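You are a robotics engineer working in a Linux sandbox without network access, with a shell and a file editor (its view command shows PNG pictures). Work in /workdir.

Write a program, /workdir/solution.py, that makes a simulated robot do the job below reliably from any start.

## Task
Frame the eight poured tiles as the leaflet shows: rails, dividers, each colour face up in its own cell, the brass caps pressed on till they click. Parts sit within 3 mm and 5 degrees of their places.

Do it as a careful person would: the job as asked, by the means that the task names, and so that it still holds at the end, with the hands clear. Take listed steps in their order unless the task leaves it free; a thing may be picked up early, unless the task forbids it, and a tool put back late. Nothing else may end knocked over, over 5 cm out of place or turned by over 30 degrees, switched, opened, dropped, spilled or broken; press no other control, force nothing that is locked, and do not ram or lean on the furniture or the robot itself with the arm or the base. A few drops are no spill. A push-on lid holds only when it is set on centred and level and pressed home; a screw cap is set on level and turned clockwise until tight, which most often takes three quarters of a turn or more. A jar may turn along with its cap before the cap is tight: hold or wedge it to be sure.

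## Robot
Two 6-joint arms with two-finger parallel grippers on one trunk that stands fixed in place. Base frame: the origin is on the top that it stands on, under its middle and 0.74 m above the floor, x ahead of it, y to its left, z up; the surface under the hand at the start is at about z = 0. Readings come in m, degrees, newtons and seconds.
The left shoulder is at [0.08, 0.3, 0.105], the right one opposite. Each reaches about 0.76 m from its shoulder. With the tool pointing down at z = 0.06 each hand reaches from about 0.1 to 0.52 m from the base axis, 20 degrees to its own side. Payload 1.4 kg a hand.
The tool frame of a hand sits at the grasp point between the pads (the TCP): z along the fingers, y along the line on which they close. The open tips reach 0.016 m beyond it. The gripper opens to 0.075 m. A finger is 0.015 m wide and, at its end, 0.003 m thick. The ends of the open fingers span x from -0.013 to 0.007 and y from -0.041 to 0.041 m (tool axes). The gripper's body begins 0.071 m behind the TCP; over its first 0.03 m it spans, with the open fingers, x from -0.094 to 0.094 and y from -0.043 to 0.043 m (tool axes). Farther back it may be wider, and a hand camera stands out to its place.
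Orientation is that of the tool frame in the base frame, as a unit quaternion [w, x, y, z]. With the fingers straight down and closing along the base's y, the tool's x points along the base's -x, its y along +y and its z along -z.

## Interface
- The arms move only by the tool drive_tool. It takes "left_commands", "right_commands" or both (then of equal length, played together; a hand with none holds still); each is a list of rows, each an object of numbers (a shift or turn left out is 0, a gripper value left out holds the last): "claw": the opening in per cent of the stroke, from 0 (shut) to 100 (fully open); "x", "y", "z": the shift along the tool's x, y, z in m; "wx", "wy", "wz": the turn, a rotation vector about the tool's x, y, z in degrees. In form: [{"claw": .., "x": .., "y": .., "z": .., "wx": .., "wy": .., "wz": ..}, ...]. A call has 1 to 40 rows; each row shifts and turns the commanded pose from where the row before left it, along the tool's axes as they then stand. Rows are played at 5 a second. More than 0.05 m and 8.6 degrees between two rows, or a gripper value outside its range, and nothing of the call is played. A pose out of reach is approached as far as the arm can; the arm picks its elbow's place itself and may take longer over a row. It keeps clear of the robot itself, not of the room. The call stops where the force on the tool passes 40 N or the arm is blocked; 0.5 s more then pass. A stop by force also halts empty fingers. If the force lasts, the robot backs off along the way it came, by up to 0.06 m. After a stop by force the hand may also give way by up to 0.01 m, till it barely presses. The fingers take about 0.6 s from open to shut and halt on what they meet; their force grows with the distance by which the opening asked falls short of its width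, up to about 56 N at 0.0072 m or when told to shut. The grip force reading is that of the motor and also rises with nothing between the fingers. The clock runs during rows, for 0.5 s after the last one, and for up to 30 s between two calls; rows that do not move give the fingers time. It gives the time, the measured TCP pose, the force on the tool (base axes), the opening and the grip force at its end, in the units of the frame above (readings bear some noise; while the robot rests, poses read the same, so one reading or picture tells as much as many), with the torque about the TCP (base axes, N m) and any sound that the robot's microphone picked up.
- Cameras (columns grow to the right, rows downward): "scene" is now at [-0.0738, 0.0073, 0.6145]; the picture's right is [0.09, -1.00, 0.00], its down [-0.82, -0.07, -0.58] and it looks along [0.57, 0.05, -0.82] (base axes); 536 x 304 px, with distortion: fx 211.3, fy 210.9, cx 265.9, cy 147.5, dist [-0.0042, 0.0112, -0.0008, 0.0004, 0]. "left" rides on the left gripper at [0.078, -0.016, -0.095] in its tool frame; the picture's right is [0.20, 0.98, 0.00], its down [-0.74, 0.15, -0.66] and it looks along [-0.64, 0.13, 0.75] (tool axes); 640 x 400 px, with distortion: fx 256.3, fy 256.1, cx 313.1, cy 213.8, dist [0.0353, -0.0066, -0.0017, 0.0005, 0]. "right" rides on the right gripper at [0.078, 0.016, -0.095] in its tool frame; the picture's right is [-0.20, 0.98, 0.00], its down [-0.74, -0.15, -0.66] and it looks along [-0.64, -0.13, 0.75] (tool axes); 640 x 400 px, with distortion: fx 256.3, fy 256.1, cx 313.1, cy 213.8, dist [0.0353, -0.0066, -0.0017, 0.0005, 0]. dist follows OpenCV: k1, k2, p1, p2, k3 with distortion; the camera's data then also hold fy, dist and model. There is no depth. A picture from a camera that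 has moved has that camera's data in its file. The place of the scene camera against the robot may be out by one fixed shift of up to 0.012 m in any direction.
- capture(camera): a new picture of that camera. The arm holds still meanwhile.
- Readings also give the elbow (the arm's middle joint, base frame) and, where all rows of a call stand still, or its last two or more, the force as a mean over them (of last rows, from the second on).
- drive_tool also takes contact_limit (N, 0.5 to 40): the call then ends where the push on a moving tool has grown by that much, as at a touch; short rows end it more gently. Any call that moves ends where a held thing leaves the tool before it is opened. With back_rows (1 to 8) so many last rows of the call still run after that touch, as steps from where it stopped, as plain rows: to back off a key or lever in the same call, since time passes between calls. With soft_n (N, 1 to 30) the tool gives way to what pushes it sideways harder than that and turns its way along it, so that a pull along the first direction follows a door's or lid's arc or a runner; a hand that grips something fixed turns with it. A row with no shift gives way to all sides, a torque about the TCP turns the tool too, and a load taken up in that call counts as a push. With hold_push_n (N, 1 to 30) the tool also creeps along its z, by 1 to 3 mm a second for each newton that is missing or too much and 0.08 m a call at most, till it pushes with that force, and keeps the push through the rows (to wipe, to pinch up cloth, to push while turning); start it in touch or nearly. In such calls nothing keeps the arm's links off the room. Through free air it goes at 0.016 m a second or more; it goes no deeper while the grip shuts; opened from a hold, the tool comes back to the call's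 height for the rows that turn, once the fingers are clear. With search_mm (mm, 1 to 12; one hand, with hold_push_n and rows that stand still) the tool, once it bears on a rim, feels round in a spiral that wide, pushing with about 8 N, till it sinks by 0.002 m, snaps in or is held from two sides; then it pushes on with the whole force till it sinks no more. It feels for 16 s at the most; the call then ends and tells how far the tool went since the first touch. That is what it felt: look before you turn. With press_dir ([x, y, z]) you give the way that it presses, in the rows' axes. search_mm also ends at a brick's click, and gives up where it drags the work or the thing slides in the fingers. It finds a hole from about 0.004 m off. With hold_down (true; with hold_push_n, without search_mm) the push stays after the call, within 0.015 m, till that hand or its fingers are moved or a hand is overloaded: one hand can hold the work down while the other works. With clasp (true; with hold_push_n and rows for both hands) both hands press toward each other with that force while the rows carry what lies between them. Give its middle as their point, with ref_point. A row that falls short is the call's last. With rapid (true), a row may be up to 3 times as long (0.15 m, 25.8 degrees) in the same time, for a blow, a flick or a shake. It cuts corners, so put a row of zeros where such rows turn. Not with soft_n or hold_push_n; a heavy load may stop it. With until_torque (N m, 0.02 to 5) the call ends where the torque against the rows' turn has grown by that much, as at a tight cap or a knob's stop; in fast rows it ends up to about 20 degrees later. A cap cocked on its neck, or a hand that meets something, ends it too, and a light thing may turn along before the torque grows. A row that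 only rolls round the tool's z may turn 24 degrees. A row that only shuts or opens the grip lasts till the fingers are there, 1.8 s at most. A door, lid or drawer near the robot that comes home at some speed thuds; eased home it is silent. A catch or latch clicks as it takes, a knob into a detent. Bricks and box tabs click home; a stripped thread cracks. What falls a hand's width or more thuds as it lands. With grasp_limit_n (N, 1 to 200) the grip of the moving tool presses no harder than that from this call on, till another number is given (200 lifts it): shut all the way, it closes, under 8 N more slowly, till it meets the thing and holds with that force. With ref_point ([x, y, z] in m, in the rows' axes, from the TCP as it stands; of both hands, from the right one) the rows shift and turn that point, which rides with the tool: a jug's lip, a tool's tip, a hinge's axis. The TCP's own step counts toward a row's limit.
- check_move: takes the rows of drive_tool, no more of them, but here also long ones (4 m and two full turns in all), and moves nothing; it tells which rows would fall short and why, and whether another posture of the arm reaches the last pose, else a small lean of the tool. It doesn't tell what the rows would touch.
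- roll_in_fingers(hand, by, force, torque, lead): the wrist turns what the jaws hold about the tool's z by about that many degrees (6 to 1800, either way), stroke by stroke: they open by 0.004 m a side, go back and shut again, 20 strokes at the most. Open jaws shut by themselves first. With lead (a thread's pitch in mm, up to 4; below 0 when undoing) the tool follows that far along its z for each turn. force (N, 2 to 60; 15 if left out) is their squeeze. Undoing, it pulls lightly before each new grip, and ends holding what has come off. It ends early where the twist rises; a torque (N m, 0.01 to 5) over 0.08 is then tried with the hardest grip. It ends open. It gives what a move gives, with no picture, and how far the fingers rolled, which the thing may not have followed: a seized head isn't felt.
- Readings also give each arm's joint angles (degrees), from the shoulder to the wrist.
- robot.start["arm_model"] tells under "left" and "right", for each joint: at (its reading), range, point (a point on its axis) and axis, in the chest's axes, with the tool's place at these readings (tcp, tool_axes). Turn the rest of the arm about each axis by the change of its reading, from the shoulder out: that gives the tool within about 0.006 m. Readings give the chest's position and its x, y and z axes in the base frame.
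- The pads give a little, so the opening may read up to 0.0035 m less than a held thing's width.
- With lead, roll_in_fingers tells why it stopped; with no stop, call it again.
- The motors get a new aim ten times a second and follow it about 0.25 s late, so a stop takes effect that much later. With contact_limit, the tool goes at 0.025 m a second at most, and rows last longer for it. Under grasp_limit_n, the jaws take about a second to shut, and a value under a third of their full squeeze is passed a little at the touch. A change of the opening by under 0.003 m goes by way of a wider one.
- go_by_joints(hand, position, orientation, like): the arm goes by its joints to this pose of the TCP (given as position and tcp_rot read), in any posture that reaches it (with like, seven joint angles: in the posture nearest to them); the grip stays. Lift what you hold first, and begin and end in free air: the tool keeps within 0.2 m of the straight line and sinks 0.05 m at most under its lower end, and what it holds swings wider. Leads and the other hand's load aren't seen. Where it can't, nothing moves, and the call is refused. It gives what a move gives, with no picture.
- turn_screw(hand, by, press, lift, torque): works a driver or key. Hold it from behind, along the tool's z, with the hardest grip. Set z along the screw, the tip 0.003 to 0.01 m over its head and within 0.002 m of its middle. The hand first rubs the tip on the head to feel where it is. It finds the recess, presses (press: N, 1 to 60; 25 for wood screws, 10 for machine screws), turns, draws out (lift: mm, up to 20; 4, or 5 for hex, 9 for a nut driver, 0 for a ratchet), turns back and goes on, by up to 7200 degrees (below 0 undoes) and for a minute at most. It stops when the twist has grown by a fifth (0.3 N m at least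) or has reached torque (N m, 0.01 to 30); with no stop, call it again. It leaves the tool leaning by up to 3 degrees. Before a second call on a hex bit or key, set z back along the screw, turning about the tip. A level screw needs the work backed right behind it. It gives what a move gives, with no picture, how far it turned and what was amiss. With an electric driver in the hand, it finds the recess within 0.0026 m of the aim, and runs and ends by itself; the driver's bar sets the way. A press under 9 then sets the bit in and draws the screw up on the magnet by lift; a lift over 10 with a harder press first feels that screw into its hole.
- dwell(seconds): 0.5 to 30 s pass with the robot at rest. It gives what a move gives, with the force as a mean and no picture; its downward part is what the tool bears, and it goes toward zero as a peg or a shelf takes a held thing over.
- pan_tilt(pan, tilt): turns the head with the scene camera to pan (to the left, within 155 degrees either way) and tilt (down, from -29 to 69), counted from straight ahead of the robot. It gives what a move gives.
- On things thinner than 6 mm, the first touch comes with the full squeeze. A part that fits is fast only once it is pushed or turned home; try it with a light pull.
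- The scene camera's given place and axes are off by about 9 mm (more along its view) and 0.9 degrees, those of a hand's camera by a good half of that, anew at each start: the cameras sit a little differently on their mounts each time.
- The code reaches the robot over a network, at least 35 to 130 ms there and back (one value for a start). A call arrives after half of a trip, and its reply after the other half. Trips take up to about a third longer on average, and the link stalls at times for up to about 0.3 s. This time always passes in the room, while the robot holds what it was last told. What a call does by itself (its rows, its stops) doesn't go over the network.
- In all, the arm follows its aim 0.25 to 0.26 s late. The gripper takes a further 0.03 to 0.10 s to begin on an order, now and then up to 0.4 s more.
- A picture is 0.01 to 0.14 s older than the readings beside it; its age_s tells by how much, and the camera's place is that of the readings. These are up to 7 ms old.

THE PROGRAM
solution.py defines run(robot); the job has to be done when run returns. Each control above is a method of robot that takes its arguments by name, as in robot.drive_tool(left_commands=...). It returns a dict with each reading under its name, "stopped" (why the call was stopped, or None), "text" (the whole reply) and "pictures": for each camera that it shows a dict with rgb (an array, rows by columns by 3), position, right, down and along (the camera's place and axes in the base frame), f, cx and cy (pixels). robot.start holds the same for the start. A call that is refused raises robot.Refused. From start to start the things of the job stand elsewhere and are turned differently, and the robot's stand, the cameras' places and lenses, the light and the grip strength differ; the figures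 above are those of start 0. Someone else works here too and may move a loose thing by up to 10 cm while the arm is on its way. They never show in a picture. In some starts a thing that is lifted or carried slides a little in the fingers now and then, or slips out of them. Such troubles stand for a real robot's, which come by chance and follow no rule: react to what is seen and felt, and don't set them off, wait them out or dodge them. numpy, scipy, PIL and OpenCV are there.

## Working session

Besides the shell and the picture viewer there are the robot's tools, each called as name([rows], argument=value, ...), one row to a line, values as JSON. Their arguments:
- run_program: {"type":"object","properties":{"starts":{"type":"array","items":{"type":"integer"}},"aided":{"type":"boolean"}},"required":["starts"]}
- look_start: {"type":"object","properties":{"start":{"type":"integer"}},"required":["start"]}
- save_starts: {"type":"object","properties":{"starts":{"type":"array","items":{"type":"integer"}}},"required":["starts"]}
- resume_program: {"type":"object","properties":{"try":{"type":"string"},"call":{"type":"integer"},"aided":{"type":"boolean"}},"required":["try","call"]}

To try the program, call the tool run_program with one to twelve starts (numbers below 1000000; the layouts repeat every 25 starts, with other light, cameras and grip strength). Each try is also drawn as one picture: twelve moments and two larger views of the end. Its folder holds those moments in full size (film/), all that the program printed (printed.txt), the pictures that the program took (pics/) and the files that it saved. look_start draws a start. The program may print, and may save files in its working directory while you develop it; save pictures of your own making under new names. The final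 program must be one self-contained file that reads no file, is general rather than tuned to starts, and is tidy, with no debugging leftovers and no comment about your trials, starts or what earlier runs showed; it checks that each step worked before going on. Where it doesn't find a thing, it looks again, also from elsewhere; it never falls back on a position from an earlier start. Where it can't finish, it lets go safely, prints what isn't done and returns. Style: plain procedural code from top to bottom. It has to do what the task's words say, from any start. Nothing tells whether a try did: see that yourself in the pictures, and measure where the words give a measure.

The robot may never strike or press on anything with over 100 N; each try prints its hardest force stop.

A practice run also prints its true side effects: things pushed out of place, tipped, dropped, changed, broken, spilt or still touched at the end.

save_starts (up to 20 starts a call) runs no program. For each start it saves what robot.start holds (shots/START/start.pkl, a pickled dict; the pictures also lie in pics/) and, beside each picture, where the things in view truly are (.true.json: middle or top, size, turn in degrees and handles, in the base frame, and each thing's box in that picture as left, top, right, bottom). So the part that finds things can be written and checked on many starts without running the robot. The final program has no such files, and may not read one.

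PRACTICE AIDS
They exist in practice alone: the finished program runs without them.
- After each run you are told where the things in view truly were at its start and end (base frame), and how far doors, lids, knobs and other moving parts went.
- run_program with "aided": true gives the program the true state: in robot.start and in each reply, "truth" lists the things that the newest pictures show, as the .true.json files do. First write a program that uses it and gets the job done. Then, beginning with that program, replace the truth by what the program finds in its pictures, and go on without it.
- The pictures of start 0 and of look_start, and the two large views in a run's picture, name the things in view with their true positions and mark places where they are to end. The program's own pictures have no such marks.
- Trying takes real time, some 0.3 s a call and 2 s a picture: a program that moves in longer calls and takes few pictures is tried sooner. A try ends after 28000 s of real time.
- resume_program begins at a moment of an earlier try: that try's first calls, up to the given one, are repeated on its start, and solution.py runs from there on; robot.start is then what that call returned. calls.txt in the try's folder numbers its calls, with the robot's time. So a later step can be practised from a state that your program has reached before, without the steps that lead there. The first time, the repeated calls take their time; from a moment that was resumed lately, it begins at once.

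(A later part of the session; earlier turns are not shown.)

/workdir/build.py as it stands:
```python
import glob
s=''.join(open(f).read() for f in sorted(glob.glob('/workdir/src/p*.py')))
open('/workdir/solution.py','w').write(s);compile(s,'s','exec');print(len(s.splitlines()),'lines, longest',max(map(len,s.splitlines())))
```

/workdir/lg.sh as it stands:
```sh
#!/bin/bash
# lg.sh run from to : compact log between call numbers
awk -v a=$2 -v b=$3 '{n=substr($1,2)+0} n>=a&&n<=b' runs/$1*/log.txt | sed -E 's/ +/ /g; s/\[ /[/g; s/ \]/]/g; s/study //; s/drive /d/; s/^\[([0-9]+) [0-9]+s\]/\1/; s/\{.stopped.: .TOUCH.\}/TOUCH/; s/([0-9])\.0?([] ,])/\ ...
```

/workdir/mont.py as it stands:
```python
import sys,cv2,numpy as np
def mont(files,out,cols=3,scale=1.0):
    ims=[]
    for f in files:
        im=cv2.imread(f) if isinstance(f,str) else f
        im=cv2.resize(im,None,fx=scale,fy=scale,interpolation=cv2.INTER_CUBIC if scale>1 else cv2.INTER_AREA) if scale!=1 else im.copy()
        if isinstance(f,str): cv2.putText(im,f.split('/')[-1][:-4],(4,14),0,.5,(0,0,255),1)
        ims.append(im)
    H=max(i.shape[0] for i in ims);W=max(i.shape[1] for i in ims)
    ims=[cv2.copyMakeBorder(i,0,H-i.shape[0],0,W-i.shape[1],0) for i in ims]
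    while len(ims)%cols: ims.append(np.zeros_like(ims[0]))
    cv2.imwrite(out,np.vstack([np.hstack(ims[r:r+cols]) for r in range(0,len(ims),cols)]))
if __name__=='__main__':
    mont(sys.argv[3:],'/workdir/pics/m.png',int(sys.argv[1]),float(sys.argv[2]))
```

run_program(starts=[193,151,162,163,170,197], aided=true)

```text
start 193: the program ran to its end; ended at 1819 s after 1018 calls; force stops 0; side effects: none; picture: runs/029_start193/film.png
truly, at the start (base frame, m): long frame rail middle [0.513, 0.324, 0.006], turned -89.0 degrees; short frame rail middle [0.298, 0.125, 0.006], turned 0.0 degrees; long frame rail middle [0.196, 0.382, 0.006], turned -102.0 degrees; short frame rail middle [0.301, 0.084, 0.006], turned -180.0 degrees; long divider middle [0.248, -0.044, 0.005], turned -178.0 degrees; short divider middle [0.438, 0.058, 0.005], turned -54.0 degrees; short divider middle [0.569, -0.122, 0.005], turned 46.0 degrees; short divider middle [0.598, 0.092, 0.005], turned 42.0 degrees; teal poured tile middle [0.41, 0.751, 0.01], turned -140.0 degrees; gold poured tile middle [0.294, 0.549, 0.01], turned -124.0 degrees; cream poured tile middle [0.524, 0.651, 0.01], turned -122.0 degrees; green poured tile middle [0.258, 0.704, 0.01], turned -91.0 degrees; blue poured tile middle [0.397, 0.661, 0.01], turned 12.0 degrees; purple poured tile middle [0.494, 0.54, 0.01], turned -91.0 degrees; pink poured tile middle [0.387, 0.555, 0.01], turned 121.0 degrees; red poured tile middle [0.093, 0.594, 0.01], turned 174.0 degrees
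truly, at the end (base frame, m): long frame rail middle [0.433, 0.326, 0.019], turned -90.0 degrees; short frame rail middle [0.364, 0.193, 0.019], turned 0.0 degrees; long frame rail middle [0.294, 0.326, 0.019], turned -90.0 degrees; short frame rail middle [0.364, 0.459, 0.019], turned -180.0 degrees; long divider middle [0.364, 0.326, 0.018], turned -89.0 degrees; short divider middle [0.364, 0.39, 0.018], turned -1.0 degrees; short divider middle [0.365, 0.325, 0.018], turned 0.0 degrees; short divider middle [0.365, 0.262, 0.018], turned 0.0 degrees; teal poured tile middle [0.395, 0.422, 0.023], turned -90.0 degrees; gold poured tile middle [0.396, 0.357, 0.023], turned -90.0 degrees; cream poured tile middle [0.397, 0.294, 0.023], turned -180.0 degrees; green poured tile middle [0.397, 0.229, 0.023], turned 0.0 degrees; blue poured tile middle [0.331, 0.423, 0.023], turned 0.0 degrees; purple poured tile middle [0.332, 0.356, 0.023], turned -90.0 degrees; pink poured tile middle [0.332, 0.293, 0.023], turned -180.0 degrees; red poured tile middle [0.332, 0.23, 0.023], turned 0.0 degrees
ALL SET

start 151: the program ran to its end; ended at 1171 s after 736 calls; force stops 0; side effects: none; picture: runs/029_start151/film.png
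truly, at the start (base frame, m): long frame rail middle [0.515, -0.053, 0.006], turned -90.0 degrees; short frame rail middle [0.272, -0.262, 0.006], turned -6.0 degrees; long frame rail middle [0.144, -0.134, 0.006], turned -95.0 degrees; short frame rail middle [0.309, -0.325, 0.006], turned 9.0 degrees; long divider middle [0.389, -0.417, 0.005], turned -3.0 degrees; short divider middle [0.437, -0.326, 0.005], turned -67.0 degrees; short divider middle [0.566, -0.508, 0.005], turned 55.0 degrees; short divider middle [0.578, -0.275, 0.005], turned 13.0 degrees; teal poured tile middle [0.275, 0.215, 0.01], turned 104.0 degrees; gold poured tile middle [0.593, 0.256, 0.01], turned 109.0 degrees; cream poured tile middle [0.404, 0.241, 0.01], turned 173.0 degrees; green poured tile middle [0.054, 0.163, 0.01], turned -64.0 degrees; blue poured tile middle [0.357, 0.161, 0.01], turned -34.0 degrees; purple poured tile middle [0.114, 0.083, 0.01], turned 90.0 degrees; pink poured tile middle [0.219, -0.042, 0.01], turned 94.0 degrees; red poured tile middle [0.347, 0.335, 0.01], turned -160.0 degrees
truly, at the end (base frame, m): long frame rail middle [0.293, -0.074, 0.019], turned -90.0 degrees; short frame rail middle [0.363, -0.208, 0.019], turned 0.0 degrees; long frame rail middle [0.432, -0.074, 0.019], turned -90.0 degrees; short frame rail middle [0.363, 0.059, 0.019], turned 0.0 degrees; long divider middle [0.363, -0.073, 0.018], turned 90.0 degrees; short divider middle [0.363, -0.01, 0.018], turned 0.0 degrees; short divider middle [0.362, -0.074, 0.018], turned 180.0 degrees; short divider middle [0.362, -0.137, 0.018], turned -1.0 degrees; teal poured tile middle [0.396, 0.022, 0.023], turned 90.0 degrees; gold poured tile middle [0.395, -0.043, 0.023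], turned 180.0 degrees; cream poured tile middle [0.395, -0.105, 0.023], turned -90.0 degrees; green poured tile middle [0.394, -0.172, 0.023], turned 90.0 degrees; blue poured tile middle [0.331, 0.022, 0.023], turned 0.0 degrees; purple poured tile middle [0.332, -0.042, 0.023], turned 180.0 degrees; pink poured tile middle [0.331, -0.105, 0.023], turned 179.0 degrees; red poured tile middle [0.331, -0.169, 0.023], turned 90.0 degrees
ALL SET

start 162: the program ran to its end; ended at 1308 s after 843 calls; force stops 0; side effects: none; picture: runs/029_start162/film.png
truly, at the start (base frame, m): long frame rail middle [0.512, 0.019, 0.006], turned -91.0 degrees; short frame rail middle [0.664, -0.242, 0.006], turned -76.0 degrees; long frame rail middle [0.241, 0.048, 0.006], turned -96.0 degrees; short frame rail middle [0.194, -0.203, 0.006], turned -77.0 degrees; long divider middle [0.389, -0.351, 0.005], turned 4.0 degrees; short divider middle [0.341, -0.248, 0.005], turned 68.0 degrees; short divider middle [0.467, -0.216, 0.005], turned -92.0 degrees; short divider middle [0.413, -0.228, 0.005], turned -93.0 degrees; teal poured tile middle [0.068, 0.098, 0.01], turned -7.0 degrees; gold poured tile middle [0.162, 0.296, 0.01], turned -140.0 degrees; cream poured tile middle [0.417, 0.379, 0.01], turned 115.0 degrees; green poured tile middle [0.284, 0.269, 0.01], turned -34.0 degrees; blue poured tile middle [0.154, -0.016, 0.01], turned -60.0 degrees; purple poured tile middle [0.519, 0.363, 0.01], turned -29.0 degrees; pink poured tile middle [0.246, 0.397, 0.01], turned 9.0 degrees; red poured tile middle [0.407, 0.247, 0.01], turned -139.0 degrees
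truly, at the end (base frame, m): long frame rail middle [0.293, 0.024, 0.019], turned -90.0 degrees; short frame rail middle [0.364, -0.109, 0.019], turned 0.0 degrees; long frame rail middle [0.432, 0.026, 0.019], turned -90.0 degrees; short frame rail middle [0.362, 0.158, 0.019], turned 0.0 degrees; long divider middle [0.364, 0.024, 0.018], turned 89.0 degrees; short divider middle [0.363, 0.024, 0.018], turned 0.0 degrees; short divider middle [0.364, 0.088, 0.018], turned -180.0 degrees; short divider middle [0.363, -0.04, 0.018], turned 180.0 degrees; teal poured tile middle [0.396, 0.121, 0.023], turned -90.0 degrees; gold poured tile middle [0.395, 0.055, 0.023], turned -90.0 degrees; cream poured tile middle [0.395, -0.008, 0.023], turned -180.0 degrees; green poured tile middle [0.396, -0.072, 0.023], turned -90.0 degrees; blue poured tile middle [0.334, 0.12, 0.023], turned -1.0 degrees; purple poured tile middle [0.329, 0.056, 0.023], turned 0.0 degrees; pink poured tile middle [0.331, -0.007, 0.023], turned 90.0 degrees; red poured tile middle [0.33, -0.072, 0.023], turned 180.0 degrees
ALL SET

start 163: the program ran to its end; ended at 1402 s after 509 calls; force stops 0; side effects: none; picture: runs/029_start163/film.png
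truly, at the start (base frame, m): long frame rail middle [0.503, -0.179, 0.006], turned -89.0 degrees; short frame rail middle [0.274, -0.362, 0.006], turned 8.0 degrees; long frame rail middle [0.243, -0.143, 0.006], turned -85.0 degrees; short frame rail middle [0.283, -0.415, 0.006], turned 1.0 degrees; long divider middle [0.187, -0.483, 0.005], turned -16.0 degrees; short divider middle [0.426, -0.436, 0.005], turned -104.0 degrees; short divider middle [0.521, -0.493, 0.005], turned 159.0 degrees; short divider middle [0.63, -0.497, 0.005], turned -108.0 degrees; teal poured tile middle [0.116, 0.092, 0.01], turned 152.0 degrees; gold poured tile middle [0.226, 0.256, 0.01], turned 102.0 degrees; cream poured tile middle [0.459, 0.115, 0.01], turned 34.0 degrees; green poured tile middle [0.121, -0.04, 0.01], turned 77.0 degrees; blue poured tile middle [0.362, 0.23, 0.01], turned 102.0 degrees; purple poured tile middle [0.489, 0.214, 0.01], turned 120.0 degrees; pink poured tile middle [0.28, 0.092, 0.01], turned 81.0 degrees; red poured tile middle [0.358, 0.121, 0.01], turned 125.0 degrees
truly, at the end (base frame, m): long frame rail middle [0.293, -0.175, 0.019], turned -90.0 degrees; long frame rail middle [0.431, -0.175, 0.019], turned -90.0 degrees; short frame rail middle [0.362, -0.042, 0.019], turned 0.0 degrees; long divider middle [0.187, -0.483, 0.005], turned -16.0 degrees; short divider middle [0.426, -0.436, 0.005], turned -104.0 degrees; short divider middle [0.521, -0.493, 0.005], turned 159.0 degrees; short divider middle [0.63, -0.497, 0.005], turned -108.0 degrees; teal poured tile middle [0.116, 0.092, 0.01], turned 152.0 degrees; gold poured tile middle [0.226, 0.256, 0.01], turned 102.0 degrees; cream poured tile middle [0.459, 0.115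, 0.01], turned 34.0 degrees; green poured tile middle [0.121, -0.04, 0.01], turned 77.0 degrees; blue poured tile middle [0.362, 0.23, 0.01], turned 102.0 degrees; purple poured tile middle [0.489, 0.214, 0.01], turned 120.0 degrees; pink poured tile middle [0.28, 0.092, 0.01], turned 81.0 degrees; red poured tile middle [0.358, 0.121, 0.01], turned 125.0 degrees; corner cap middle [0.293, -0.042, 0.032], turned -136.0 degrees
work
    print(f"Trying again: {trouble}")
    ~~~~~^^^^^^^^^^^^^^^^^^^^^^^^^^^^
  File "<string>", line 87, in print
RuntimeError: too many failures

start 170: the program ran to its end; ended at 1106 s after 664 calls; force stops 0; side effects: none; picture: runs/029_start170/film.png
truly, at the start (base frame, m): long frame rail middle [0.51, 0.025, 0.006], turned -90.0 degrees; short frame rail middle [0.15, -0.044, 0.006], turned 94.0 degrees; long frame rail middle [0.23, 0.025, 0.006], turned -84.0 degrees; short frame rail middle [0.18, -0.197, 0.006], turned 153.0 degrees; long divider middle [0.343, -0.285, 0.005], turned 0.0 degrees; short divider middle [0.359, -0.209, 0.005], turned -77.0 degrees; short divider middle [0.459, -0.202, 0.005], turned 74.0 degrees; short divider middle [0.501, -0.331, 0.005], turned -161.0 degrees; teal poured tile middle [0.411, 0.31, 0.01], turned 10.0 degrees; gold poured tile middle [0.295, 0.305, 0.01], turned 163.0 degrees; cream poured tile middle [0.501, 0.218, 0.01], turned -103.0 degrees; green poured tile middle [0.194, 0.281, 0.01], turned -32.0 degrees; blue poured tile middle [0.257, 0.395, 0.01], turned 52.0 degrees; purple poured tile middle [0.529, 0.355, 0.01], turned 163.0 degrees; pink poured tile middle [0.408, 0.409, 0.01], turned 99.0 degrees; red poured tile middle [0.363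, 0.223, 0.01], turned -148.0 degrees
truly, at the end (base frame, m): long frame rail middle [0.294, 0.025, 0.019], turned -90.0 degrees; short frame rail middle [0.364, 0.159, 0.019], turned -180.0 degrees; long frame rail middle [0.433, 0.026, 0.019], turned -90.0 degrees; short frame rail middle [0.364, -0.108, 0.019], turned -180.0 degrees; long divider middle [0.364, 0.026, 0.018], turned 89.0 degrees; short divider middle [0.365, 0.09, 0.018], turned 179.0 degrees; short divider middle [0.363, -0.037, 0.018], turned 0.0 degrees; short divider middle [0.365, 0.026, 0.018], turned 180.0 degrees; teal poured tile middle [0.397, 0.122, 0.023], turned 0.0 degrees; gold poured tile middle [0.396, 0.057, 0.023], turned -180.0 degrees; cream poured tile middle [0.397, -0.006, 0.023], turned 0.0 degrees; green poured tile middle [0.396, -0.071, 0.023], turned -90.0 degrees; blue poured tile middle [0.333, 0.123, 0.023], turned 0.0 degrees; purple poured tile middle [0.332, 0.059, 0.023], turned 180.0 degrees; pink poured tile middle [0.332, -0.006, 0.023], turned 180.0 degrees; red poured tile middle [0.332, -0.068, 0.023], turned 180.0 degrees
ALL SET

start 197: the program ran to its end; ended at 1420 s after 909 calls; force stops 0; side effects: none; picture: runs/029_start197/film.png
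truly, at the start (base frame, m): long frame rail middle [0.511, 0.013, 0.006], turned -88.0 degrees; short frame rail middle [0.409, -0.335, 0.006], turned -166.0 degrees; long frame rail middle [0.179, 0.014, 0.006], turned -100.0 degrees; short frame rail middle [0.3, -0.22, 0.006], turned 8.0 degrees; long divider middle [0.343, -0.285, 0.005], turned 0.0 degrees; short divider middle [0.426, -0.211, 0.005], turned -87.0 degrees; short divider middle [0.458, -0.212, 0.005], turned -90.0 degrees; short divider middle [0.526, -0.379, 0.005], turned -97.0 degrees; teal poured tile middle [0.388, 0.242, 0.01], turned 115.0 degrees; gold poured tile middle [0.276, 0.226, 0.01], turned -136.0 degrees; cream poured tile middle [0.485, 0.442, 0.01], turned 51.0 degrees; blue poured tile middle [0.302, 0.333, 0.01], turned 6.0 degrees; purple poured tile middle [0.501, 0.345, 0.01], turned 130.0 degrees; pink poured tile middle [0.487, 0.235, 0.01], turned -111.0 degrees; red poured tile middle [0.153, 0.226, 0.01], turned -135.0 degrees; corner cap middle [0.547, -0.254, 0.007], turned 43.0 degrees
truly, at the end (base frame, m): long frame rail middle [0.294, 0.025, 0.019], turned -90.0 degrees; short frame rail middle [0.364, -0.108, 0.019], turned -180.0 degrees; long frame rail middle [0.433, 0.026, 0.019], turned -90.0 degrees; short frame rail middle [0.363, 0.159, 0.019], turned 0.0 degrees; long divider middle [0.363, 0.025, 0.018], turned 90.0 degrees; short divider middle [0.362, 0.09, 0.018], turned 178.0 degrees; short divider middle [0.362, -0.039, 0.018], turned -180.0 degrees; short divider middle [0.362, 0.025, 0.018], turned 0.0 degrees; teal poured tile middle [0.395, 0.119, 0.023], turned 178.0 degrees; gold poured tile middle [0.394, 0.056, 0.023],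 turned -90.0 degrees; cream poured tile middle [0.395, -0.007, 0.023], turned 90.0 degrees; green poured tile middle [0.395, -0.071, 0.023], turned 0.0 degrees; blue poured tile middle [0.33, 0.122, 0.023], turned 0.0 degrees; purple poured tile middle [0.33, 0.059, 0.023], turned -180.0 degrees; pink poured tile middle [0.332, -0.007, 0.023], turned -90.0 degrees; red poured tile middle [0.331, -0.072, 0.023], turned 180.0 degrees
ALL SET
```

```bash
cd /workdir; ./lg.sh 029_start163 0 9999 190 | grep -E "PRINT|real|SITS False|UNMATCHED|ADJUST|MAKEROOM|FINAL|EXAMINED|SEARCH|PUT|plan .*R |NONE" | head -120
```

```text
28 SEARCH cap [590.63 -658.86 69.01]
38 EXAMINED False cap [591 -659 69] tilt 0 from [-40 -565] []
44 EXAMINED False cap [591 -659 69] tilt 0 from [591 -659] []
56 EXAMINED True cap on its side [664 -351 8] tilt 13 from [654 -351] []
173 plan cap on its side [663 -351] NONE [88 -568 8]
175 plan cap on its side [663 -351] NONE [584 300 8]
177 plan cap on its side [663 -351] NONE [164 -560 8]
179 plan cap on its side [663 -351] NONE [576 -683 8]
182 MAKEROOM cap on its side
182 plan cap on its side [663 -351] NONE [511 -284 8]
182 plan cap on its side [663 -351] NONE [211 -28 8]
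182 plan cap on its side [663 -351] NONE [152 -664 8]
182 PRINT Trying again: there is no way to take the cap on its side
182 SEARCH cap on its side [663.4 -351.09 7.57]
191 EXAMINED True cap [668 -352 6] tilt 4 from [654 -351] []
237 plan cap [554 -565] rR c5.4 p29 r-10 s44 h-1 [525 -441 7]
248 PUT cap 1 [525 -441 7]
277 plan cap [668 -351] rR c9.2 p38 r18 h-1 [555 -367 7]
286 PRINT Trying again: the fingers missed the cap
287 SEARCH cap [666.75 -351.15 6.48]
297 EXAMINED False cap [667 -351 7] tilt 4 from [-40 -565] []
303 EXAMINED True cap on its side [-40 -499 15] tilt 5 from [-42 -503] []
303 plan cap on its side [-40 -499] NONE [202 -429 8]
307 plan cap on its side [-40 -499] NONE [663 300 8]
311 plan cap on its side [-40 -500] NONE [246 -281 8]
315 l UNMATCHED 0.30 cam 0 
315 plan cap on its side [-40 -500] NONE [702 307 8]
319 MAKEROOM cap on its side
319 plan cap on its side [-40 -499] NONE [587 279 8]
319 plan cap on its side [-40 -499] NONE [133 15 8]
319 plan cap on its side [-40 -499] NONE [607 -620 8]
319 PRINT Trying again: there is no way to take the cap on its side
319 SEARCH cap on its side [-39.72 -499.38 15.17]
329 EXAMINED True cap on its side [-41 -502 7] tilt 5 from [-42 -505] []
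329 plan cap on its side [-41 -502] NONE [517 341 8]
331 plan cap on its side [-41 -502] NONE [685 -607 8]
333 plan cap on its side [-41 -502] NONE [615 349 8]
335 plan cap on its side [-41 -502] NONE [169 -136 8]
337 r UNMATCHED 0.11 cam 0 
337 MAKEROOM cap on its side
337 plan cap on its side [-41 -502] NONE [624 327 8]
337 plan cap on its side [-41 -502] NONE [507 328 8]
337 plan cap on its side [-41 -502] NONE [106 -640 8]
337 PRINT Trying again: there is no way to take the cap on its side
337 SEARCH cap on its side [-41.19 -502.01 6.71]
353 EXAMINED False cap on its side [-41 -502 7] tilt 4 from [-40 -547] []
359 EXAMINED False cap on its side [-41 -502 7] tilt 4 from [-42 -469] []
369 EXAMINED True cap on its side [679 -344 6] tilt 13 from [686 -343] []
369 plan cap on its side [679 -344] NONE [410 59 8]
371 plan cap on its side [679 -344] NONE [680 264 8]
373 plan cap on its side [679 -344] NONE [351 -388 8]
376 plan cap on its side [679 -344] NONE [220 35 8]
380 MAKEROOM cap on its side
380 plan cap on its side [679 -344] NONE [246 -304 8]
380 plan cap on its side [679 -344] NONE [398 -396 8]
380 plan cap on its side [679 -344] NONE [398 347 8]
380 PRINT Trying again: there is no way to take the cap on its side
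380 SEARCH cap on its side [678.63 -344.25 6.16]
390 EXAMINED False cap on its side [679 -344 6] tilt 12 from [-40 -605] []
402 EXAMINED False cap on its side [679 -344 6] tilt 12 from [-42 -557] []
434 PRINT Trying again: a cap can't be found
434 SEARCH cap on its side [678.55 -344.29 6.08]
442 EXAMINED True cap on its side [680 -345 7] tilt 15 from [680 -343] []
442 plan cap on its side [680 -345] rR c10.7 p24 r18 h-1 [615 -410 8]
445 plan cap on its side [680 -344] NONE [421 168 8]
445 plan cap on its side [680 -344] NONE [22 -604 8]
447 plan cap on its side [680 -344] NONE [368 24 8]
449 plan cap on its side [680 -344] NONE [193 -167 8]
451 MAKEROOM cap on its side
451 plan cap on its side [680 -344] NONE [291 -451 8]
451 plan cap on its side [680 -344] NONE [397 318 8]
451 plan cap on its side [680 -344] NONE [512 -154 8]
451 PRINT Trying again: there is no way to take the cap on its side
451 SEARCH cap on its side [679.59 -343.82 6.89]
459 EXAMINED False cap on its side [680 -344 7] tilt 18 from [668 -343] []
473 EXAMINED False cap on its side [680 -344 7] tilt 18 from [-40 -567] []
479 EXAMINED True cap on its side [-42 -500 8] tilt 0 from [-42 -503] []
479 plan cap on its side [-42 -500] NONE [139 -649 8]
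481 plan cap on its side [-41 -500] NONE [713 -687 8]
483 r UNMATCHED 0.00 cam 0 
483 plan cap on its side [-41 -500] NONE [78 -667 8]
487 plan cap on its side [-41 -500] NONE [256 -594 8]
491 r UNMATCHED 0.00 cam 0 
491 MAKEROOM cap on its side
491 plan cap on its side [-41 -500] NONE [176 -553 8]
491 plan cap on its side [-41 -500] NONE [93 -558 8]
491 plan cap on its side [-41 -500] NONE [420 -406 8]
491 PRINT Trying again: there is no way to take the cap on its side
491 SEARCH cap on its side [-41.36 -500.22 8]
501 EXAMINED True cap on its side [-42 -500 7] tilt 7 from [-42 -503] []
501 plan cap on its side [-42 -500] NONE [714 -383 8]
503 plan cap on its side [-42 -500] NONE [190 16 8]
505 r UNMATCHED 0.09 cam 0 
505 plan cap on its side [-42 -500] NONE [683 -389 8]
507 r UNMATCHED 0.00 cam 0 
507 plan cap on its side [-42 -500] NONE [703 -592 8]
509 r UNMATCHED 0.10 cam 0 
509 MAKEROOM cap on its side
509 plan cap on its side [-42 -500] NONE [15 -592 8]
509 plan cap on its side [-42 -500] NONE [19 -136 8]
509 plan cap on its side [-42 -500] NONE [701 -414 8]
509 PRINT Trying again: there is no way to take the cap on its side
509 real 2069.1188073158264
```

View /workdir/runs/029_start163/film.png

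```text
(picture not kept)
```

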